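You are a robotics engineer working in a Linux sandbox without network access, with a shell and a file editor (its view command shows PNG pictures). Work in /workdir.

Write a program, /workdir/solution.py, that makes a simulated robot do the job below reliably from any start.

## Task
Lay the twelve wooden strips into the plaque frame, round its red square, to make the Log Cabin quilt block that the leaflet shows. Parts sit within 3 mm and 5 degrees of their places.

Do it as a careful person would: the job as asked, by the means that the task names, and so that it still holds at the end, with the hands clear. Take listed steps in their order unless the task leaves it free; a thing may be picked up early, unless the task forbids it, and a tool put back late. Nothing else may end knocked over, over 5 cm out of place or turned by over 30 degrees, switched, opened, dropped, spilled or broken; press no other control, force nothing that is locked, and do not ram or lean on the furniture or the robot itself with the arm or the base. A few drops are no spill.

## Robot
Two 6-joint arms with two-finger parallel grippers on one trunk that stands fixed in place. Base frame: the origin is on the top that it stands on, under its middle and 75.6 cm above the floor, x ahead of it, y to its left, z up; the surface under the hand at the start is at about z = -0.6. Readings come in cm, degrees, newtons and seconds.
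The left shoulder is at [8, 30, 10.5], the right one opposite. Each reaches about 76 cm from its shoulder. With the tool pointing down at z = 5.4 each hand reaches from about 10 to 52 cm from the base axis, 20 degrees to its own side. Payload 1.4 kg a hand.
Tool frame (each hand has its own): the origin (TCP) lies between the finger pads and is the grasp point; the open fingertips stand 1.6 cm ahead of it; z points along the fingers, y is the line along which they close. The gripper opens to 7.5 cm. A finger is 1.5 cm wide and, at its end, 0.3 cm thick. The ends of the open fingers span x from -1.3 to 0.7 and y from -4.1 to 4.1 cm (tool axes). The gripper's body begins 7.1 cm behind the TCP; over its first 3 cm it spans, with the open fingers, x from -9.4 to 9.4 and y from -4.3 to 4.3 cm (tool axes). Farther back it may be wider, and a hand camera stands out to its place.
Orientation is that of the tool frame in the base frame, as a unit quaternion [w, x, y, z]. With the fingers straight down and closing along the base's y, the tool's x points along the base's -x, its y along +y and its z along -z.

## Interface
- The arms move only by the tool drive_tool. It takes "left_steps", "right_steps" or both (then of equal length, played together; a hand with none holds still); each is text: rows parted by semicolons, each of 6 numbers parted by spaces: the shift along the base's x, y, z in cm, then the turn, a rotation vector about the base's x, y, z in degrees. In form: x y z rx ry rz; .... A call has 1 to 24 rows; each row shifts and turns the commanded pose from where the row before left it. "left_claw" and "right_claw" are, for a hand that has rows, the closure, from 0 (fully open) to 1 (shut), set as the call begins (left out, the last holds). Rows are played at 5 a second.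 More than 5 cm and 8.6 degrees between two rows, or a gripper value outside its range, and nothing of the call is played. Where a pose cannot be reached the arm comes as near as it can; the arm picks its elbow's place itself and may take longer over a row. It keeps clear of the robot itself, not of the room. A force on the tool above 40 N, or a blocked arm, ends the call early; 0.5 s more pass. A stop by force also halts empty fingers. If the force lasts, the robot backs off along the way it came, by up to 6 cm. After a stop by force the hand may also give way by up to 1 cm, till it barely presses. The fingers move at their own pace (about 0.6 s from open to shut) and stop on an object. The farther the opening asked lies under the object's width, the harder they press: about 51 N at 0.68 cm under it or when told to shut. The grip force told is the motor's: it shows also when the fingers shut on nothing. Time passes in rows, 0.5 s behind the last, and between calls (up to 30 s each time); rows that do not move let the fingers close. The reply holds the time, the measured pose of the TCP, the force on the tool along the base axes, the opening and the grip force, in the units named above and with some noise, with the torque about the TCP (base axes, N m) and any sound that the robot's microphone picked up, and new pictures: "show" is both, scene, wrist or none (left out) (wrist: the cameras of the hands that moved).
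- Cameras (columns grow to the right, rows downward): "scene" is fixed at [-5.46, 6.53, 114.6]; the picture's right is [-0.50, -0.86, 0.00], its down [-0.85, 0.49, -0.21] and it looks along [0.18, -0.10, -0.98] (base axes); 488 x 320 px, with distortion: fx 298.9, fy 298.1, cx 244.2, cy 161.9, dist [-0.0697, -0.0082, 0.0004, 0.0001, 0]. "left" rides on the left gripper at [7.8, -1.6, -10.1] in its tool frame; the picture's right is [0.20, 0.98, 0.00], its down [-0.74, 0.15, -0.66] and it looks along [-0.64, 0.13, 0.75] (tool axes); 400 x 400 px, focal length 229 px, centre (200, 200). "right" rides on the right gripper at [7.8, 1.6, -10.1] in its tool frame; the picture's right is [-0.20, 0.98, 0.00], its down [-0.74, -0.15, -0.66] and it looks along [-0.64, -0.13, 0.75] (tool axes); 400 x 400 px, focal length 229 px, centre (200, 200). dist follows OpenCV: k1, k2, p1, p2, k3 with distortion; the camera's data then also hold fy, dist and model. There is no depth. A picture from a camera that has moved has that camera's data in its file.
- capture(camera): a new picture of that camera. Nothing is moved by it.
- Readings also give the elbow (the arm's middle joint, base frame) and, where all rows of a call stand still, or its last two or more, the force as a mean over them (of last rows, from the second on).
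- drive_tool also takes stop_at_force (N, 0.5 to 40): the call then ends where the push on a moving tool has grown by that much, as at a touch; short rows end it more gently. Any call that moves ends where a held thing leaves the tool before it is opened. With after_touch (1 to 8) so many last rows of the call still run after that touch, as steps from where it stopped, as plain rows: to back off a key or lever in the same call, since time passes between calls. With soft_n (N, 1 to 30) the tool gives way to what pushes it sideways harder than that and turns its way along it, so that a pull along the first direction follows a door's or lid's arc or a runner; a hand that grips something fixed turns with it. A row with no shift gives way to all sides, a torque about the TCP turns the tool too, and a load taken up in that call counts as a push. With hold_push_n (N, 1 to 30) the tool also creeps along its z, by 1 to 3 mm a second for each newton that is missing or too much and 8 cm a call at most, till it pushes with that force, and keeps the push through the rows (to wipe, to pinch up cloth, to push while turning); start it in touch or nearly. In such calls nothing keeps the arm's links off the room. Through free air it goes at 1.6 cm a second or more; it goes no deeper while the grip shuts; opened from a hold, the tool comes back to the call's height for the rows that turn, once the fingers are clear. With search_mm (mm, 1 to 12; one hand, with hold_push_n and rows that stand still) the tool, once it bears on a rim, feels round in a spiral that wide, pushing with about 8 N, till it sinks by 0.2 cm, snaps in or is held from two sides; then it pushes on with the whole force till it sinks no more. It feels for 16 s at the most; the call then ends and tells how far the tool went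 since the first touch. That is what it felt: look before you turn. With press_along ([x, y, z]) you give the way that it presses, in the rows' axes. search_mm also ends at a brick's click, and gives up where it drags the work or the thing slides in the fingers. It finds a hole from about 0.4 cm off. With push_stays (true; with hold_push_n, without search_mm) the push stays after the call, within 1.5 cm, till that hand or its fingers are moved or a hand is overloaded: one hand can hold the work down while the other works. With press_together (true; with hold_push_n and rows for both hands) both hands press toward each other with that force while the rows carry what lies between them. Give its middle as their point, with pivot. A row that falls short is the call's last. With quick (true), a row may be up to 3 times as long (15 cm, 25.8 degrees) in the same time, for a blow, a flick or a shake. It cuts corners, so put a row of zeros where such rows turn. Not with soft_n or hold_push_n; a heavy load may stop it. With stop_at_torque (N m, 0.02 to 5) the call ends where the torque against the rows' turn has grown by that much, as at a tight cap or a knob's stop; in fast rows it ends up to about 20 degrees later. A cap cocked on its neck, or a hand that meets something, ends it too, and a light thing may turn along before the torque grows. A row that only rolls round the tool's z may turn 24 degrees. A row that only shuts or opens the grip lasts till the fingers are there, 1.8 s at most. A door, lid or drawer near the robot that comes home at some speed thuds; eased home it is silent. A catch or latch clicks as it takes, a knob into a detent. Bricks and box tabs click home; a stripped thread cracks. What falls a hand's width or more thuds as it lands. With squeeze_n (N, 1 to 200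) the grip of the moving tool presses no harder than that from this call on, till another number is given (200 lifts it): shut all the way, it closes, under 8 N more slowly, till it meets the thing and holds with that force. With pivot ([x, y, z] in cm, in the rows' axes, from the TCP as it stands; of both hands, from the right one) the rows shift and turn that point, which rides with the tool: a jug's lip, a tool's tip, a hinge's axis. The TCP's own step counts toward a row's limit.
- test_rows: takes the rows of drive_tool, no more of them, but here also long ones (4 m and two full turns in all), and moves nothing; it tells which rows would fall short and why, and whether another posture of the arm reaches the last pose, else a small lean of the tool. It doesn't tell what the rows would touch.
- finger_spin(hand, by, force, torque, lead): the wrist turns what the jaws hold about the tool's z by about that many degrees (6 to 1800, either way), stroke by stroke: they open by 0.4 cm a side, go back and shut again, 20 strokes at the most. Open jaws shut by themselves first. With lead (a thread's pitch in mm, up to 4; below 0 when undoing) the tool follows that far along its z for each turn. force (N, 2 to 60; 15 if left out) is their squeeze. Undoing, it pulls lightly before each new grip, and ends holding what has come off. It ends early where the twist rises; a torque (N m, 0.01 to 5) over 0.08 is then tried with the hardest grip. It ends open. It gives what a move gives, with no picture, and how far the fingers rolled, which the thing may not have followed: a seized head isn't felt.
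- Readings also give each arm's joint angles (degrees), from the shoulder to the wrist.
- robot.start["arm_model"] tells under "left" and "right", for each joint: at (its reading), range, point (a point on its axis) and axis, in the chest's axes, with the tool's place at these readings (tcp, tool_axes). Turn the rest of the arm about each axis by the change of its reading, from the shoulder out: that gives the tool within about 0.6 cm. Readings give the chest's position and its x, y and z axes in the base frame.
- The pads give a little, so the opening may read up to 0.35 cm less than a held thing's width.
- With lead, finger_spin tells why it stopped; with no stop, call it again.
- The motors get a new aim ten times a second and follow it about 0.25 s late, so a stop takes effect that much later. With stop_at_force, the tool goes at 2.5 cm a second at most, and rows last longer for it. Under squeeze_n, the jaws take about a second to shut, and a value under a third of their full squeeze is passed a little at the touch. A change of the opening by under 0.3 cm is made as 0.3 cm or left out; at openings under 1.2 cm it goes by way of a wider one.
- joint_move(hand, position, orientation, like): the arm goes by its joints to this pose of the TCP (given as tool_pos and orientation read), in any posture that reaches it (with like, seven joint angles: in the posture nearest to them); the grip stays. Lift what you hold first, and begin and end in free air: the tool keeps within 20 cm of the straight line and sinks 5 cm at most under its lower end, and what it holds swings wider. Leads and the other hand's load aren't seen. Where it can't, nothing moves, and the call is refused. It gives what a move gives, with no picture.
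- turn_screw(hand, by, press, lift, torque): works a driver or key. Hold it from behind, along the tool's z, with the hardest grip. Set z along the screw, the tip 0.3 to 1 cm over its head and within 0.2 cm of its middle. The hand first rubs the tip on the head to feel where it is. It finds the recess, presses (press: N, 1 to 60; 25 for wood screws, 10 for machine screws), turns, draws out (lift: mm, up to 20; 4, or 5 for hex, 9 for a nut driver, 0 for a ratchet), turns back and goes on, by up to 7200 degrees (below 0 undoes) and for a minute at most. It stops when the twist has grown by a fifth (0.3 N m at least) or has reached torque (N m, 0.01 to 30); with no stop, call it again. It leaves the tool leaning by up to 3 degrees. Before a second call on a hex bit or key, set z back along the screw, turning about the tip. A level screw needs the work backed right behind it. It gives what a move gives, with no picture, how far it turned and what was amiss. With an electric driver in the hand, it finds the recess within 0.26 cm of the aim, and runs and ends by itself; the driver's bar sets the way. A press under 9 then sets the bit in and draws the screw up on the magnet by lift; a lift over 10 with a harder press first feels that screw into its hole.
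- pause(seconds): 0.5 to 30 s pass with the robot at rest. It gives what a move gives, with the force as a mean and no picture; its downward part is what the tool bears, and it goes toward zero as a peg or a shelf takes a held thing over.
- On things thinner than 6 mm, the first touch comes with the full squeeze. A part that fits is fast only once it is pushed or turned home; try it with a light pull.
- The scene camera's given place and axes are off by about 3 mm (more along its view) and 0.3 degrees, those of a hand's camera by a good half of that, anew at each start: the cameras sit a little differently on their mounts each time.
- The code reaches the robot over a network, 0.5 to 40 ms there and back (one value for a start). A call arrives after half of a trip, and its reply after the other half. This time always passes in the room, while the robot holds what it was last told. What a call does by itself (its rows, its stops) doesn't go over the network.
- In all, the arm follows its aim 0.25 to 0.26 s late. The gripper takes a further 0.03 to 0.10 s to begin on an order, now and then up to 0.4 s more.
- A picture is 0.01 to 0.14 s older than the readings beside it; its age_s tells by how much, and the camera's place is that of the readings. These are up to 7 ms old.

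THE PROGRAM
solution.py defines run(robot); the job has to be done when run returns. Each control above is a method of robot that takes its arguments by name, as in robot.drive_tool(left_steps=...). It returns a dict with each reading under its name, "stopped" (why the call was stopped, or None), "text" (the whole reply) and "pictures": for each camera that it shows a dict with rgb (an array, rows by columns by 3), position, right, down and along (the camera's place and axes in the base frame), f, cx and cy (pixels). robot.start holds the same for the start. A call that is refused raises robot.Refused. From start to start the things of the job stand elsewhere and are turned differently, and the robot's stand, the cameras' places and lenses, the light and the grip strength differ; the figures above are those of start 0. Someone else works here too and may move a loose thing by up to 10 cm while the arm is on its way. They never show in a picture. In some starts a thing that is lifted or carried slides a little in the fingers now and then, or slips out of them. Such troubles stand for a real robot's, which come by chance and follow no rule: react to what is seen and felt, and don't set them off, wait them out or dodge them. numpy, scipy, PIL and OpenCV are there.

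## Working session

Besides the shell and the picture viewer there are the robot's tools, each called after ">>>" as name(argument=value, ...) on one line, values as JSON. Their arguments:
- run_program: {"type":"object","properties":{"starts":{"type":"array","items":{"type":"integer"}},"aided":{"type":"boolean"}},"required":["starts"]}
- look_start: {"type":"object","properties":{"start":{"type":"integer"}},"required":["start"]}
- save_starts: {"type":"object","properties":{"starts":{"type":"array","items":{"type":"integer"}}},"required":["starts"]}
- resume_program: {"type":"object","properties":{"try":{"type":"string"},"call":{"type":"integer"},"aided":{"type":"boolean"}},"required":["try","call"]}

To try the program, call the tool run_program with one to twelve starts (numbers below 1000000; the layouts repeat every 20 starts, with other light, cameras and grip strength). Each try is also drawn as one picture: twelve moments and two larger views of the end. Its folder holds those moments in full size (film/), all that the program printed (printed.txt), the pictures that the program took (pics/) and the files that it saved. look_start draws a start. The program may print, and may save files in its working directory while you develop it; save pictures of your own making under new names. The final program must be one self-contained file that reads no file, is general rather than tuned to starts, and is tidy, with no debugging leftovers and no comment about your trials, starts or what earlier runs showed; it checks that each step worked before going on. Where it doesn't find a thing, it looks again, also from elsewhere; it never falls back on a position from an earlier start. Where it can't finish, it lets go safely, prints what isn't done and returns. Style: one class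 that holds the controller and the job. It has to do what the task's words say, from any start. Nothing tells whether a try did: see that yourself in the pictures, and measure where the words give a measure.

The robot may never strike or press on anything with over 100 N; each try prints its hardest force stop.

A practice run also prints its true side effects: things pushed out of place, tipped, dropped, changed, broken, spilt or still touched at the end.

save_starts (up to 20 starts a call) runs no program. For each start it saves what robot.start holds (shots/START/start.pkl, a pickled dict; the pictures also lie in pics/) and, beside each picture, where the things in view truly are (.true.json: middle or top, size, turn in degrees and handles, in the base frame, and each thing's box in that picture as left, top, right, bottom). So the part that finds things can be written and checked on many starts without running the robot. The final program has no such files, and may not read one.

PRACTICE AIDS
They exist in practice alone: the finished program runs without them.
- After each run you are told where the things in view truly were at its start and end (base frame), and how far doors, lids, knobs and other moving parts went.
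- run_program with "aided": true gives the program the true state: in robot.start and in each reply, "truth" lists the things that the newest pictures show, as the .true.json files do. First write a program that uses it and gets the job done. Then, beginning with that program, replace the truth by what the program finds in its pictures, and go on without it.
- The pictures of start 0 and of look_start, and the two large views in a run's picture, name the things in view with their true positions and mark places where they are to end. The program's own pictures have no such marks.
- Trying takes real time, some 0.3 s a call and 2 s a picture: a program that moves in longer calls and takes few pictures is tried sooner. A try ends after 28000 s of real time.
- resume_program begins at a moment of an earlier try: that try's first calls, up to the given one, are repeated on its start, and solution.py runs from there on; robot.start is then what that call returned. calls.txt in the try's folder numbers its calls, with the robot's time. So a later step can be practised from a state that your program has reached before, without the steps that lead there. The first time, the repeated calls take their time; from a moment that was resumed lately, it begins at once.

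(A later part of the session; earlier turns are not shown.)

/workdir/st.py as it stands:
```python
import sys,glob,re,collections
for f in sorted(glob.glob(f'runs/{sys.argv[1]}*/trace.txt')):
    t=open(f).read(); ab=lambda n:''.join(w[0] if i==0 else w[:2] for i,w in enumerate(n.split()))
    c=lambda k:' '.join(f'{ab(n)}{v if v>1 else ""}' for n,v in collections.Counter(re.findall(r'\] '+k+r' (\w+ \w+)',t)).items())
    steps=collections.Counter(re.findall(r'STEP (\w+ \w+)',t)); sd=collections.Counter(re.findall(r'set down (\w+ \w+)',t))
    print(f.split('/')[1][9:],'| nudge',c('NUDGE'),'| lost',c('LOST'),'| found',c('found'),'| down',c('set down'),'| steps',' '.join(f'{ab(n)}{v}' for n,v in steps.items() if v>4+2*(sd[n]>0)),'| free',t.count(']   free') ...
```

```bash
cd /workdir && python3 st.py 011 && wc -l src/*.py harness.py
```

```text
1 | nudge ste lte sye lye sbl spu lpu | lost  | found  | down lye lpu | steps  | free 1 !! 0 ref 2
11 | nudge ste2 sbl lor spu lpu | lost lye sor | found lye sor | down lye lbl lpu | steps lye7 sor5 | free 6 !! 1 ref 1
12 | nudge sbl spu | lost  | found  | down lpu | steps  | free 0 !! 0 ref 0
13 | nudge scr | lost  | found  | down ste | steps  | free 0 !! 0 ref 0
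17 | nudge lte spu | lost  | found  | down lye lpu | steps  | free 0 !! 0 ref 0
19 | nudge scr lcr ste sye sbl | lost  | found  | down lpu | steps  | free 0 !! 0 ref 1
4 | nudge spu lpu | lost  | found  | down lye lpu | steps  | free 1 !! 0 ref 0
6 | nudge spu2 | lost  | found  | down scr lye lpu | steps  | free 1 !! 0 ref 1
  167 src/00_head.py
   14 src/05_init.py
  207 src/10_arm.py
  169 src/20_see.py
  130 src/30_frame.py
  213 src/40_strips.py
  176 src/50_carry.py
  179 src/60_lay.py
   60 src/90_job.py
   40 harness.py
 1355 total
```

```bash
cd /workdir && cat src/00_head.py src/05_init.py src/10_arm.py
```

```text
"""Lays twelve strips round the red square of a plaque frame (Log Cabin block).

Units are cm and degrees; poses are 4 x 4 matrices in the base frame. A strip's
own x runs along it, y across it and z through its thickness.
"""
from itertools import islice, product
from types import SimpleNamespace

import cv2
import numpy as np
from numpy.linalg import inv, norm
from scipy.ndimage import maximum_filter1d
from scipy.spatial.transform import Rotation

HANDS = ("right", "left")

# The kit.
PITCH, WIDTH, THICK = 2.45, 2.4, 1.7
FRAME_OUTER, FRAME_INNER = 10.4, 8.625
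FLOOR, RIM, TOP = 1.6, 2.4, 3.3
BOARD = 0.8
TABLE = -0.6
BEVEL = 0.03

# The leaflet's block in laying order: name, length in cells, middle in cells
# (x away from the reader, y to the left) and the side that faces the rim.
BLOCK = [
    ("short cream", 1, (0, -1), (0, -1)),
    ("long cream", 2, (-1, -0.5), (-1, 0)),
    ("short teal", 2, (-0.5, 1), (0, 1)),
    ("long teal", 3, (1, 0), (1, 0)),
    ("short yellow", 3, (0, -2), (0, -1)),
    ("long yellow", 4, (-2, -0.5), (-1, 0)),
    ("short blue", 4, (-0.5, 2), (0, 1)),
    ("long blue", 5, (2, 0), (1, 0)),
    ("short orange", 5, (0, -3), (0, -1)),
    ("long orange", 6, (-3, -0.5), (-1, 0)),
    ("short purple", 6, (-0.5, 3), (0, 1)),
    ("long purple", 7, (3, 0), (1, 0)),
]

# The gripper. A finger's outline is given as tool x, distance behind its pad, tool z.
FULL_GAP, TIP = 7.5, 1.6
FINGER = np.array([(-2.76, 0.05, -0.99), (-0.58, 0.0, 1.51), (0.69, 0.025, 1.574),
                   (0.6, 0.244, 1.656), (0.612, 0.741, -1.204), (0.614, 1.609, -3.279)])
FINGER_ROOT = np.array([(0.6, 2.9, -5.6), (0.6, 2.9, -7.0), (-7.0, 0.0, -7.0), (-7.0, 0.0, -5.0)])
PALM = np.array([(0.0, -12.0, -5.7), (0.0, 12.0, -5.7), (-3.0, 12.0, -10.0), (-3.0, -12.0, -10.0)])
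PLAY = [0.12, 0.12, 0.15, 0.2, 0.2, 0.3]  # how far a calibrated tool strays from its readings
BITE = 0.6  # how far the fingertips reach down a strip's sides
CRUISE = 8.2  # the tool's height over the table on its way

# What the gripper keeps clear of, as boxes (middle, half sizes) with a rounded margin: the
# mast's foot, collar and pole, an arm's clamp and its shoulder. Balls stand for the gripper's body.
TRUNK = np.array([(0, 0, 0, 0, 0, 0, 6.8), (0, 0, 0, 0, 0, 8, 3.7), (0, 0, 0, 0, 0, 40, 1.2),
                  (4.8, 30, 0, 3, 9.6, 5, 1.7), (6, 30, 10, 0, 0, 0, 7)])
BODY = np.array([(8, 1, -9.8, 1.7), (8, -1, -9.8, 1.7), (-6, 0, -9, 4.2), (-1, 0, -11, 4.2)])

# Points of the table to look at for the frame, and rings round each arm's base to look
# along for the strips: hand, radius, roll of the tool and bearings.
FRAME_SIGHTS = [(30, -16), (22, -18), (36, -10), (36, -26), (26, -4), (22, -34)]
RINGS = [("left", 42, 0, (-8, -26, -44)), ("left", 30, 0, (-82, -60, -38, -16)),
         ("left", 19, 0, (-20, -50, -80)), ("left", 15, 80, (-70, -30)),
         ("right", 27, 0, (78, 55)), ("right", 42, 0, (28, 10, -8, -26, -44)),
         ("right", 30, 0, (-100, -78, -56, -34, -12, 10)), ("right", 19, 0, (40, 10, -20, -50, -80, -110)),
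         ("right", 15, -80, (-90, -50, -10, 30))]

# The cells of the map of bare places, one a centimetre.
GRID = np.stack(np.meshgrid(np.arange(4.0, 44), np.arange(-56.0, 26), indexing="ij"), axis=2)

# Hue, its tolerance, least and most saturation, in a light that makes the gripper this grey.
GREY = np.array([1.11, 1.02, 0.87], np.float32)
COLOURS = {
    "red": (0, 11, 0.3, 2), "orange": (26, 11, 0.52, 2), "yellow": (54, 16, 0.43, 2),
    "teal": (165, 26, 0.19, 2), "blue": (222, 15, 0.19, 2), "purple": (297, 32, 0.14, 2),
    "cream": (45, 14, -1, 0.42), "table": (39, 10, 0.12, 0.42), "board": (125, 75, -1, 0.2),
}

DOWN = np.diag([-1.0, 1.0, -1.0, 1.0])
CORNERS = np.array(list(product((-1.0, 1.0), repeat=3)))


def shift(x=0.0, y=0.0, z=0.0):
    pose = np.eye(4)
    pose[:3, 3] = x, y, z
    return pose


def turn(axis, degrees):
    i, j = {"x": (1, 2), "y": (2, 0), "z": (0, 1)}[axis]
    cos, sin = np.cos(np.radians(degrees)), np.sin(np.radians(degrees))
    pose = np.eye(4)
    pose[i, i], pose[i, j], pose[j, i], pose[j, j] = cos, -sin, sin, cos
    return pose


def stepped(pose, step):
    """The pose after a shift and a turn about its origin, both in base axes."""
    out = pose.copy()
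    out[:3, 3] += step[:3]
    out[:3, :3] = cv2.Rodrigues(np.radians(step[3:]))[0] @ pose[:3, :3]
    return out


def step_between(start, end):
    spin = Rotation.from_matrix(end[:3, :3] @ start[:3, :3].T).as_rotvec(degrees=True)
    return np.r_[end[:3, 3] - start[:3, 3], spin]


def distance(first, second):
    """How far two poses are apart, six degrees counting as a centimetre."""
    return norm(step_between(first, second) / (1, 1, 1, 6, 6, 6))


def apply(pose, points):
    return np.asarray(points) @ pose[:3, :3].T + pose[:3, 3]


def wrap(degrees, period=360):
    return (degrees + period / 2) % period - period / 2


def heading(vector):
    return np.degrees(np.arctan2(vector[1], vector[0]))


def slopes(function, at):
    """The Jacobian of a function."""
    value = function(at)
    return np.array([(function(at + 0.01 * unit) - value) / 0.01 for unit in np.eye(len(at))]).T


def spread(deviations, pose=np.eye(4)):
    """The covariance of a step whose six deviations are given in a pose's axes."""
    axes = np.kron(np.eye(2), pose[:3, :3])
    return axes @ np.diag(np.square(deviations)) @ axes.T


def raised(pose, height):
    return shift(z=height) @ pose


def box_distance(points, pose, half):
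    """How far points lie outside a box; below zero inside it."""
    beyond = abs(apply(inv(pose), points)) - half
    return norm(np.maximum(beyond, 0), axis=-1) + np.minimum(beyond.max(axis=-1), 0)


def box_edges(half):
    corners = CORNERS * (np.asarray(half) - BEVEL)
    return np.array([corners[[i, i + bit]] for bit in (4, 2, 1) for i in range(8) if not i & bit])


def square_edges(half, height):
    corners = np.array([(1, 1, 1), (-1, 1, 1), (-1, -1, 1), (1, -1, 1)]) * (half, half, height)
    return np.stack([corners, np.roll(corners, 1, axis=0)], axis=1)


def sample(image, pixels):
    grid = pixels.astype(np.float32).reshape(len(pixels), -1, 2)
    values = cv2.remap(image, grid, None, cv2.INTER_LINEAR, borderMode=cv2.BORDER_REPLICATE)
    return values.reshape(pixels.shape[:-1] + image.shape[2:])


def ramp(value, zero, one):
    return np.clip((value - zero) / (one - zero), 0, 1)


class LogCabin:
    def __init__(self, robot):
        self.robot = robot
        self.reading = robot.start
        self.arms = {hand: self.make_arm(hand) for hand in HANDS}
        self.draws = np.random.default_rng(0).normal(size=(600, 6)) * np.linspace(0, 1.3, 600)[:, None]
        # The frame's x, y, z and heading, then each arm's joint offsets and base shift.
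        self.belief = np.zeros(22)
        self.belief[2] = TABLE
        self.doubt = self.first_doubt()
        self.frame = None
        self.ground = np.zeros(GRID.shape[:2] + (3,))
        self.strips = [self.make_strip(*entry) for entry in BLOCK]

    # ---------------------------------------------------------------- arms

    def make_arm(self, hand):
        """Link geometry of an arm, with the links as complex numbers in its plane."""
        model = self.reading["arm_model"][hand]
        used = [i for i, axis in enumerate(model["axis"]) if norm(axis) > 0.5]
        at, axes = np.array(model["at"])[used], np.array(model["axis"])[used]
        chest = np.array(self.reading["chest position"])
        points = np.array(model["point"])[used] + chest
        ahead = np.cross(axes[1], (0, 0, 1))
        wrist = points[4] + axes[4] * ((points[5] - points[4]) @ axes[4])
        flat = np.array([(p - points[0]) @ ahead + 1j * p[2] for p in (*points[1:4], wrist)])
        camera = self.camera_pose(self.reading["pictures"][hand])
        return SimpleNamespace(
            used=used, limits=np.array(model["range"])[used], base=points[0, :2],
            signs=np.sign([axes[0, 2], axes[4] @ ahead, axes[5, 2]]), shoulder=flat[0],
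            links=np.diff(flat) * np.exp(1j * np.radians(np.cumsum(at[1:4]))),
            wrist=np.array(model["tool_axes"]) @ (wrist - model["tcp"] - chest),
            mount=inv(self.read_pose(hand)) @ camera, mount_error=np.zeros(3), resting=False, refused=[])

    def forward(self, hand, joints):
        arm = self.arms[hand]
        swing, lean, roll = arm.signs * (joints[0], joints[4] - 90, joints[5])
        pitches = np.cumsum(joints[1:4])
        wrist = arm.shoulder + arm.links @ np.exp(-1j * np.radians(pitches))
        return (shift(*arm.base) @ turn("z", swing) @ shift(wrist.real, 0, wrist.imag)
                @ turn("y", pitches[2] - 180) @ turn("x", lean) @ turn("z", roll)
                @ DOWN @ shift(*-arm.wrist))

    def inverse(self, hand, pose):
        """Joint angles for a tool pose; beyond reach the arm comes out straight."""
        arm = self.arms[hand]
        wrist = apply(pose, arm.wrist) - (*arm.base, 0)
        swing = heading(wrist)
        rest = turn("z", -swing) @ pose @ DOWN
        pitch = heading((rest[2, 2], rest[0, 2])) + 180
        lean = -np.degrees(np.arcsin(np.clip(rest[1, 2], -1, 1)))
        roll = heading((rest[1, 1], rest[1, 0]))
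        span = (norm(wrist[:2]) + 1j * wrist[2] - arm.shoulder
                - arm.links[2] * np.exp(-1j * np.radians(pitch)))
        upper, fore = abs(arm.links[:2])
        cos = (upper ** 2 + abs(span) ** 2 - fore ** 2) / (2 * upper * abs(span))
        elbow = upper * np.exp(1j * (np.angle(span) + np.arccos(np.clip(cos, -1, 1))))
        first, second = np.angle(arm.links[:2] / (elbow, span - elbow), deg=True)
        second = first + wrap(second - first - 90) + 90
        swing, lean, roll = arm.signs * (swing, lean, roll)
        return np.array([swing, first, second - first, wrap(pitch - second), lean + 90, roll])

    def errors(self, hand, belief=None):
        """An arm's estimated joint offsets and the shift of its base."""
        own = (self.belief if belief is None else belief)[4 + 9 * HANDS.index(hand):]
        return own[:6], shift(*own[6:9])

    def to_true(self, hand, pose, belief=None):
        offsets, moved = self.errors(hand, belief)
        return moved @ self.forward(hand, self.inverse(hand, pose) + offsets)

    def joints_for(self, hand, pose):
        """The joint readings at which the tool truly has this pose."""
        offsets, moved = self.errors(hand)
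        return self.inverse(hand, inv(moved) @ pose) - offsets

    def reaches(self, hand, pose, margin=4.0):
        read = self.joints_for(hand, pose)
        both = np.array([read, read + self.errors(hand)[0]])
        low, high = self.arms[hand].limits.T
        return bool((both > low + margin).all() and (both < high - margin).all()
                    and both[:, 2].min() > 24 + margin)

    def eased(self, hand, pose):
        """The pose itself, or with the fingers tipped away from the arm as far as its joints ask for."""
        axis = np.cross(pose[:3, 3] - (*self.arms[hand].base, 0), (0, 0, 1))
        tipped = (stepped(pose, np.r_[0, 0, 0, degrees * axis / norm(axis)]) for degrees in range(30))
        return next((other for other in tipped if self.reaches(hand, other, 2.5)), pose)

    def read_pose(self, hand):
        pose = shift(*self.reading[hand + "_tool_pos"])
        pose[:3, :3] = Rotation.from_quat(np.roll(self.reading[hand + "_orientation"], -1)).as_matrix()
        return pose

    def tool(self, hand):
        return self.to_true(hand, self.read_pose(hand))

    def gap(self, hand):
        return self.reading[hand + "_finger_gap"]

    def rows_through(self, hand, poses, pace=None):
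        """Rows from where the tool is through true poses, at pace cm a row."""
        rows, last = [], self.read_pose(hand)
        for pose in poses:
            aim = self.forward(hand, self.joints_for(hand, self.eased(hand, pose)))
            step = step_between(last, aim)
            count = int(max(norm(step[:3]) / pace, norm(step[3:]) / 8)) + 1 if pace else 1
            rows += [step / count] * count
            last = aim
        return rows

    @staticmethod
    def text_of(rows):
        return "; ".join(" ".join(f"{value:.3f}" for value in row) for row in rows)

    def play(self, hand, rows, gap=None, **options):
        """Plays rows, with the fingers set to gap; tells whether all of them ran."""
        if gap is not None:
            options[hand + "_claw"] = float(np.clip(1 - gap / FULL_GAP, 0, 1))
        for first in range(0, len(rows), 24):
            options[hand + "_steps"] = self.text_of(rows[first:first + 24])
            self.reading = self.robot.drive_tool(**options)
            if self.reading["stopped"] or "out of reach" in self.reading["text"]:
                return False
        return True

    def move(self, hand, poses, pace=3.0, **options):
        return self.play(hand, self.rows_through(hand, poses, pace) + [np.zeros(6)], **options)

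    def set_gap(self, hand, gap, **options):
        return self.play(hand, [np.zeros(6)] * 3, gap, **options)

    def arc(self, hand, start, end):
        """Poses along which the joints turn evenly and the height changes evenly."""
        first, last = self.inverse(hand, start), self.inverse(hand, end)
        count = int(abs(last - first).max() / 12) + 1
        poses = []
        for part in np.arange(1, count + 1) / count:
            pose = self.forward(hand, first + part * (last - first))
            pose[2, 3] = start[2, 3] + part * (end[2, 3] - start[2, 3])
            poses.append(pose)
        return poses

    def outlook(self, hand, point, roll=0.0):
        """A high pose to look at a point from; it leans back from the far side, where the leaflet stands."""
        base = self.arms[hand].base
        way = np.array(point[:2]) - base
        tilt = np.clip(2 * (max(norm(way), point[0]) - 33), 0, 30)
        radius = np.clip(norm(way) - 12 * np.tan(np.radians(tilt)), 14, 44)
        radius = min(radius, (41 - base[0]) * norm(way) / max(way[0], 1))
        return (shift(*base) @ turn("z", heading(way)) @ shift(radius, 0, 12)
                @ turn("y", -tilt) @ turn("z", roll) @ DOWN)

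    def rest_pose(self, hand):
        x, y = self.arms[hand].base
        return self.outlook(hand, (x + 19, y + 12 * np.sign(y)))

    def room(self, hand, pose, gap=WIDTH):
        """How far the gripper, with what it holds, keeps from the trunk."""
        points = np.vstack(self.fingers(np.vstack([FINGER, FINGER_ROOT]), gap))
        strip = self.held(hand)
        if strip:
            points = np.vstack([points, apply(strip.pose, np.linspace((-1, 0, 0), (1, 0, 0), 7) * strip.half)])
        balls = np.vstack([np.insert(points, 3, 0, axis=1), BODY])
        middles = apply(self.forward(hand, self.joints_for(hand, pose)), balls[:, :3])
        middles[:, 1] = abs(middles[:, 1])
        beyond = np.maximum(abs(middles[:, None] - TRUNK[:, :3]) - TRUNK[:, 3:6], 0)
        return (norm(beyond, axis=2) - TRUNK[:, 6] - balls[:, 3:]).min()

    def held(self, hand):
        return next((strip for strip in self.strips if strip.state == hand), None)

    def route(self, hand, goal):
        """Poses that lead up, across clear of the trunk, and down to a goal."""
        start, end = (self.eased(hand, raised(pose, max(0, self.belief[2] + CRUISE - pose[2, 3])))
                      for pose in (self.tool(hand), goal))
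        rest = self.rest_pose(hand)
        rest[2, 3] = end[2, 3]
        ways = [self.arc(hand, start, end), self.arc(hand, start, rest) + self.arc(hand, rest, end)]
        rooms = [min(2.0, *(self.room(hand, pose, FULL_GAP) for pose in way)) for way in ways]
        return [start, *ways[int(rooms[1] > rooms[0] + 0.3)], goal]

    def make_way(self, hand):
        self.rest(HANDS[1 - HANDS.index(hand)])

    def travel(self, hand, goal, **options):
        """Takes a hand to a pose, with the other one out of the way."""
        self.make_way(hand)
        self.arms[hand].resting = False
        return self.move(hand, self.route(hand, goal), **options)

    def allowed(self, hand, goal):
        """Asks the robot whether a hand can get to a pose, and a little lower."""
        refused = self.arms[hand].refused
        if any(distance(pose, goal) < 2 for pose in refused):
            return False
        self.make_way(hand)
        route = self.route(hand, goal)
        rows = self.rows_through(hand, route[::1 + len(route) // 23] + [raised(goal, -0.5)])
        reply = self.robot.test_rows(**{hand + "_steps": self.text_of(rows)})
        if hand + " hand would fall short" in reply:
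            trace("refused", hand, goal[:3, 3], reply["text"])
            refused.append(goal)
            return False
        return True

    def rest(self, hand):
        if not self.arms[hand].resting:
            self.arms[hand].resting = self.move(hand, self.route(hand, self.rest_pose(hand)), gap=0)

    def settle(self, hand, goal, within=0.1):
        """Moves to a pose nearby, and again while the soft joints leave the tool off it."""
        for _ in range(5):
            miss = step_between(self.tool(hand), goal)
            if abs(miss[:3]).max() < within and norm(miss[3:]) < 5 * within:
                break
            if not self.move(hand, [goal], pace=0.8):
                return False
            trace("  settle", miss, "->", step_between(self.tool(hand), goal))
        return True
```

```bash
cd /workdir && cat src/20_see.py src/30_frame.py
```

```text
    # ------------------------------------------------------------ pictures

    @staticmethod
    def camera_pose(picture):
        pose = shift(*picture["position"])
        axes = np.array([picture["right"], picture["down"], picture["along"]]).T
        pose[:3, :3] = Rotation.from_matrix(axes).as_matrix()
        return pose

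    def look(self, hand):
        picture = self.robot.capture(camera=hand)["pictures"][hand]
        rgb = np.asarray(picture["rgb"], np.float32)
        view = SimpleNamespace(
            hand=hand, rgb=rgb, smooth=cv2.GaussianBlur(rgb, (0, 0), 0.8), focal=picture["f"], gap=self.gap(hand), tints={},
            centre=np.array([picture["cx"], picture["cy"]]) - 0.5,
            read=self.camera_pose(picture) @ inv(self.arms[hand].mount),
            grain=float(np.median(norm(rgb[:160, 2:] - rgb[:160, :-2], axis=2))))
        view.light = np.log(view.smooth.mean(axis=2) + 10)
        view.sharp = np.hypot(*np.gradient(view.light))
        self.place_view(view)
        gripper = view.smooth[150:380, 70:330][cv2.erode(view.hidden, np.ones((21, 21), np.uint8))[150:380, 70:330] > 0]
        cast = (gripper.mean(axis=0) / gripper.mean() / GREY) ** ramp(view.smooth.max(axis=2, keepdims=True), 280, 200)
        view.hsv = cv2.cvtColor(view.smooth / cast + 4, cv2.COLOR_RGB2HSV)
        return view

    def place_view(self, view):
        """Sets a view's true camera pose and masks the gripper out of it."""
        arm = self.arms[view.hand]
        view.tool = self.to_true(view.hand, view.read)
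        view.camera = view.tool @ shift(*arm.mount_error) @ arm.mount
        hidden = np.zeros(view.rgb.shape[:2], np.uint8)
        for outline in (*self.fingers(np.vstack([FINGER, FINGER_ROOT]), view.gap), PALM):
            cv2.fillPoly(hidden, [self.project(view, apply(view.tool, outline)).round().astype(np.int32)], 1)
        hidden[[0, -1]] = hidden[:, [0, -1]] = 1
        view.hidden = cv2.dilate(hidden, np.ones((7, 7), np.uint8))

    @staticmethod
    def fingers(outline, gap):
        return [(outline + (0, gap / 2, 0)) * (1, side, 1) for side in (-1, 1)]

    @staticmethod
    def project(view, points):
        local = (points - view.camera[:3, 3]) @ view.camera[:3, :3]
        return local[..., :2] / np.maximum(local[..., 2:], 0.5) * view.focal + view.centre

    @staticmethod
    def on_level(view, pixels, height):
        """The points at a height that pixels show."""
        rays = np.insert((pixels - view.centre) / view.focal, 2, 1.0, axis=-1) @ view.camera[:3, :3].T
        return view.camera[:3, 3] + rays * (height - view.camera[2, 3]) / np.minimum(rays[..., 2:], -0.05)

    def in_sight(self, view, points, boxes=()):
        seen = sample(view.hidden, self.project(view, points)) == 0
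        seen &= (points - view.camera[:3, 3]) @ view.camera[:3, 2] > 1
        for pose, half in boxes:
            local = apply(inv(pose), np.vstack([points, view.camera[:3, 3]]))
            local, rays = local[:-1], local[-1] - local[:-1] + 1e-9
            inner = np.asarray(half) - BEVEL - 0.01
            cuts = np.array([(-inner - local) / rays, (inner - local) / rays])
            seen &= np.maximum(cuts.min(axis=0).max(axis=1), 0) >= cuts.max(axis=0).min(axis=1)
        return seen

    def edge_points(self, view, pose, model, boxes):
        """Points on a model's visible edges, their normals in the picture and how a step moves them."""
        ends = apply(pose, model.edges)
        lengths = norm(np.diff(self.project(view, ends), axis=1)[:, 0], axis=1)
        counts = np.clip(lengths / model.spacing, 1, model.most).astype(int)
        edge = np.repeat(np.arange(len(ends)), counts)
        parts = np.concatenate([(np.arange(count) + 0.7) / (count + 0.4) for count in counts])
        runs = (ends[:, 1] - ends[:, 0])[edge]
        points = ends[edge, 0] + parts[:, None] * runs
        seen = self.in_sight(view, points, [(pose @ place, half) for place, half in model.boxes] + list(boxes))
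        points, runs, edge = points[seen], runs[seen], edge[seen]
        pixels = self.project(view, points)
        moves = np.stack([self.project(view, points + 0.01 * unit) - pixels for unit in np.eye(3)], axis=2) / 0.01
        tangents = np.einsum("nij,nj->ni", moves, runs)
        tangents /= norm(tangents, axis=1, keepdims=True) + 1e-9
        normals = tangents[:, ::-1] * (-1, 1)
        normals *= np.sign(np.sum(normals * (pixels - self.project(view, pose[:3, 3])), axis=1, keepdims=True))
        slide = np.einsum("nij,ni->nj", moves, normals)
        slope = np.hstack([slide, np.radians(np.cross(points - pose[:3, 3], slide))])
        corners = self.project(view, ends.reshape(-1, 3))
        outline = (normals @ corners.T).max(axis=1) < np.sum(normals * pixels, axis=1) + 2
        up = pose[:3, abs(pose[2, :3]).argmax()]
        on_top = ((ends[edge] - pose[:3, 3]) @ up * up[2] > 0).all(axis=1)
        marks = dict(pixels=pixels, normals=normals, tangents=tangents, slope=slope, edge=edge, outline=outline, on_top=on_top)
        # The lower edge of a strip's side that is seen edge-on can't be told from its upper edge.
        apart = abs(np.sum((self.project(view, points + up * up[2] * THICK) - pixels) * normals, axis=1))
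        upright = abs(runs @ up) > 1
        kept = on_top | upright | (apart > 2.5) | (model.colour is None)
        return SimpleNamespace(**{name: values[kept] for name, values in marks.items()})

    def edge_peaks(self, view, pose, model, marks, reach):
        """For each edge point, the offsets and strengths of the picture's edges along its normal."""
        offsets = np.arange(-reach - 2, reach + 2.1, 0.5)
        line = marks.pixels[:, None] + marks.normals[:, None] * offsets[:, None]
        profile = sum(sample(view.rgb, line + aside * marks.tangents[:, None]) for aside in (-1.5, -0.5, 0.5, 1.5)) / 4
        rise = norm(profile[:, 3:] - profile[:, :-3], axis=2) + 1e-3
        before, peak, after = rise[:, :-2], rise[:, 1:-1], rise[:, 2:]
        strength = (ramp(peak, 1 + 0.7 * view.grain, 7 + 2 * view.grain) * (peak > before) * (peak >= after)
                    * np.interp(peak / maximum_filter1d(peak, 11, axis=1), (0.1, 0.5, 1), (0, 0.8, 1)))
        offsets = offsets[1:-4] + 0.75 + np.clip(0.25 * (before - after) / (before - 2 * peak + after - 1e-6), -0.3, 0.3)
        if model.colour:
            tint = np.pad(sample(self.tint(view, model.colour), line), ((0, 0), (2, 2)), "edge")
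            shaded = np.pad(ramp(profile.max(axis=2), 90, 60), ((0, 0), (2, 2)), "edge")
            own = np.maximum(tint, shaded * np.where(marks.on_top, 0.3, 0.85)[:, None])
            inside = np.maximum(own[:, :-9], own[:, 2:-7])
            outside = np.where(marks.outline[:, None], 1 - model.contrast * tint[:, 9:],
                               0.6 + 0.4 * np.maximum(tint, shaded)[:, 7:-2])
            strength *= (0.2 + 0.8 * inside) * outside
        best = np.argsort(-strength, axis=1)[:, :2 + int(reach) // 6]
        return np.take_along_axis(offsets, best, axis=1), np.take_along_axis(strength, best, axis=1)

    def align(self, view, model, guess, doubt, boxes=(), start=None):
        """Fits a model's edges to a picture, from a guessed pose with a covariance."""
        pose, search, weight = guess if start is None else start, doubt, inv(doubt)
        for limit in (40, 7, 3):
            marks = self.edge_points(view, pose, model, boxes)
            slope = marks.slope
            if len(slope) < 10:
                return None
            width = 2.2 * np.sqrt(np.percentile(np.sum(slope @ search * slope, axis=1), 90))
            search = search * min(1, limit / width) ** 2
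            reach = int(np.clip(width, 3, limit))
            offsets, strength = self.edge_peaks(view, pose, model, marks, reach)
            made = step_between(guess, pose)

            def match(steps, blur):
                misses = offsets - (steps @ slope.T)[..., None]
                likeness = strength * np.exp(-0.5 * np.square(misses / blur, dtype=np.float32))
                best = likeness.argmax(axis=2)[..., None]
                likeness = np.take_along_axis(likeness, best, axis=2)[..., 0]
                cost = 0.5 * np.sum((steps + made) @ weight * (steps + made), axis=1)
                return likeness, np.take_along_axis(misses, best, axis=2)[..., 0], likeness.sum(axis=1) - cost

            steps = self.draws[::1 if reach > 7 else 10] @ np.linalg.cholesky(search).T
            steps = steps[np.argsort(-match(steps, max(1, reach / 8))[2])[:4 + reach // 2]]
            for blur in np.geomspace(max(1.2, reach / 7), 0.8, 10):
                likeness, misses, scores = match(steps, blur)
                pull = (likeness * misses) @ slope / blur ** 2 - (steps + made) @ weight
                firmness = (slope.T * likeness[:, None]) @ slope / blur ** 2
                steps = steps + np.linalg.solve(firmness + weight, pull[..., None])[..., 0]
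            best = scores.argmax()
            pose = stepped(pose, steps[best])
        return SimpleNamespace(pose=pose, firmness=firmness[best], doubt=inv(firmness[best] + weight),
                               score=scores[best], share=likeness[best].mean(), count=len(slope),
                               likeness=likeness[best], marks=marks)

    @staticmethod
    def tint(view, colour):
        """How much each pixel has a colour, from 0 to 1."""
        if colour not in view.tints:
            hue, saturation, value = cv2.split(view.hsv)
            middle, width, low, high = COLOURS[colour]
            hue_fits = ramp(abs(wrap(hue - middle)), width + 3, width - 3)
            if colour == "cream":
                hue_fits = np.maximum(hue_fits, ramp(saturation, 0.24, 0.18) * ramp(value, 180, 215))
            elif colour in ("yellow", "orange"):  # glare washes these out
                saturation *= 1 + ramp(value, 246, 257) * ramp(saturation, low / 3, low / 2) * 1.2
            view.tints[colour] = hue_fits * ramp(saturation, low - 0.04, low + 0.04) * ramp(saturation, high + 0.04, high - 0.04)
        return view.tints[colour]

    def blobs(self, view, mask, least=25):
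        """The outlines of a mask's patches, largest first."""
        mask = cv2.morphologyEx((mask & (view.hidden == 0)).astype(np.uint8), cv2.MORPH_OPEN, np.ones((3, 3), np.uint8))
        outlines = cv2.findContours(mask, cv2.RETR_EXTERNAL, cv2.CHAIN_APPROX_NONE)[0]
        return [outline[:, 0] for outline in sorted(outlines, key=cv2.contourArea, reverse=True)
                if cv2.contourArea(outline) >= least]

    # ------------------------------------------- calibration and the frame

    def first_doubt(self):
        """The joints may be degrees off, but so that the fingertips are only millimetres off."""
        doubt = np.diag(np.square([30, 30, 0.4, 45] + 2 * ([3.0] * 6 + [0.25] * 3)))
        weight = inv(doubt)
        for hand, aside in product(HANDS, (-15, 15)):
            pose = self.outlook(hand, self.arms[hand].base + (26, aside))
            slope = slopes(lambda belief: self.to_true(hand, pose, belief)[:3, 3], self.belief)
            weight += slope.T @ slope / 0.8 ** 2
        return inv(weight)

    def fit_mount(self, view):
        """Measures how the camera sits on its mount, from the outline of the open fingers."""
        edges = np.vstack([np.stack([finger[:-1], finger[1:]], axis=1) for finger in self.fingers(FINGER, view.gap)])
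        model = SimpleNamespace(edges=edges, boxes=[], colour=None, spacing=3, most=60)
        bare = SimpleNamespace(**{**vars(view), "hidden": 0 * view.hidden})
        fit = self.align(bare, model, view.tool, spread([0.15, 0.15, 0.3, 0.01, 0.01, 0.01], view.camera))
        trace("mount", view.hand, fit and fit.share, fit and (inv(view.tool) @ fit.pose)[:3, 3])
        if fit is None or fit.share < 0.7:
            return False
        self.arms[view.hand].mount_error -= (inv(view.tool) @ fit.pose)[:3, 3]
        self.place_view(view)
        return True

    @staticmethod
    def frame_model():
        wall = (FRAME_OUTER - FRAME_INNER) / 2
        red = np.array([WIDTH / 2, WIDTH / 2, THICK / 2])
        edges = [square_edges(FRAME_OUTER, RIM), square_edges(FRAME_INNER, RIM), square_edges(FRAME_INNER, FLOOR + BEVEL),
                 box_edges(red) + (0, 0, FLOOR + THICK / 2)]
        boxes = [(turn("z", 90 * side) @ shift(FRAME_INNER + wall, 0, RIM / 2), (wall, FRAME_OUTER, RIM / 2)) for side in range(4)]
        boxes += [(shift(z=FLOOR / 2), (FRAME_OUTER, FRAME_OUTER, FLOOR / 2)), (shift(z=FLOOR + THICK / 2), red)]
        return SimpleNamespace(edges=np.vstack(edges), boxes=boxes, colour=None, spacing=6, most=60)

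    def believed_frame(self, belief=None):
        belief = self.belief if belief is None else belief
        return shift(*belief[:3]) @ turn("z", belief[3])

    def frame_slope(self, view):
        """How the frame's pose in a view changes with the belief."""
        def seen(belief):
            pose = view.tool @ inv(self.to_true(view.hand, view.read, belief)) @ self.believed_frame(belief)
            return step_between(self.believed_frame(), pose)
        return slopes(seen, self.belief)

    def see_frame(self, view, search=True):
        """Measures the frame in a view, where it was or wherever its red square shows, and learns from that."""
        model, boxes = self.frame_model(), self.strip_boxes()
        loose = [0, 1, 3]
        self.doubt[loose, loose] += np.square([0.1, 0.1, 0.4])
        fit = None
        if self.frame is not None:
            slope = self.frame_slope(view)
            fit = self.align(view, model, self.believed_frame(), 2 * (slope @ self.doubt @ slope.T + spread(PLAY)), boxes)
        if not self.frame_holds(view, fit):
            fit = self.search_frame(view, model) if search else None
            if fit is None:
                return None
            fit.pose = fit.pose @ turn("z", -90 * round((heading(fit.pose[:, 0]) - self.belief[3]) / 90))
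            self.belief[loose] = *fit.pose[:2, 3], heading(fit.pose[:, 0])
            self.doubt[loose, loose] += np.square([10, 10, 30])
        self.learn(view, fit)
        trace("frame", view.hand, fit.share, fit.count, self.belief[:4], step_between(self.believed_frame(), self.frame), truth("plaque frame"))
        return fit

    def frame_holds(self, view, fit):
        if fit is None or fit.count < 60 or fit.share < 0.6:
            return False
        red = apply(fit.pose, CORNERS * (0.6, 0.6, 0) + (0, 0, TOP))
        red = red[self.in_sight(view, red, self.strip_boxes())]
        return len(red) == 0 or sample(self.tint(view, "red"), self.project(view, red)).mean() > 0.4

    def search_frame(self, view, model):
        best = None
        for outline in self.blobs(view, self.tint(view, "red") > 0.5, 120)[:4]:
            points = self.on_level(view, outline, self.belief[2] + TOP - 0.6)
            middle = (points.min(axis=0) + points.max(axis=0)) / 2
            if not 1.2 < norm(points - middle, axis=1).max() < 3.5:
                continue
            ray = (middle - view.camera[:3, 3]) / norm(middle - view.camera[:3, 3])
            slope = self.frame_slope(view)[3:5]
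            lean = np.sqrt(np.trace(slope @ self.doubt @ slope.T)) * 0.7 + 0.5
            doubt = spread([0.35, 0.35, 0.35, lean, lean, 7])
            doubt[:3, :3] += np.outer(ray, ray) * (0.3 * lean) ** 2
            for angle in range(-36, 45, 18):
                fit = self.align(view, model, shift(*middle[:2], self.belief[2]) @ turn("z", self.belief[3] + angle), doubt)
                if self.frame_holds(view, fit) and fit.count > 150 and (best is None or fit.score > best.score):
                    best = fit
        return best

    def learn(self, view, fit):
        """Kalman update of the belief from the frame's pose in a view."""
        in_tool = inv(view.tool) @ fit.pose
        noise = inv(fit.firmness + 1e-4 * np.eye(6)) + spread(PLAY)
        before = self.belief
        for _ in range(2):
            slope = self.frame_slope(view)
            gain = self.doubt @ slope.T @ inv(slope @ self.doubt @ slope.T + noise)
            miss = step_between(self.believed_frame(), view.tool @ in_tool)
            self.belief = before + gain @ (miss + slope @ (self.belief - before))
            self.place_view(view)
        self.doubt = self.doubt - gain @ slope @ self.doubt
        self.doubt = (self.doubt + self.doubt.T) / 2
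        self.frame = view.tool @ in_tool

    def find_frame(self):
        """Looks for the frame with the right hand, first where it was."""
        for point in ([] if self.frame is None else [self.belief[:2]]) + FRAME_SIGHTS:
            for roll in (-25, 25):
                self.travel("right", self.outlook("right", point, roll), gap=0)
                if self.see_frame(self.look("right")):
                    return True
        return False

    def calibrate(self):
        """Measures the cameras' mounts by the fingers, and the joints' offsets by the frame."""
        for hand in HANDS:
            for aside in (0, -12, 12, -24):
                self.travel(hand, self.outlook(hand, self.arms[hand].base + (18, aside)), gap=FULL_GAP)
                if self.fit_mount(self.look(hand)):
                    break
        if not self.find_frame():
            return False
        for hand, offset, roll in (("right", (-6, -1), 0), ("right", (3, -6), 70), ("right", (-3, 3), -70),
                                   ("right", (6, 4), -20), ("left", (0, 12), -25), ("left", (-8, 18), 20)):
            self.travel(hand, self.outlook(hand, self.belief[:2] + offset, roll), gap=0)
            self.see_frame(self.look(hand))
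        return True
```

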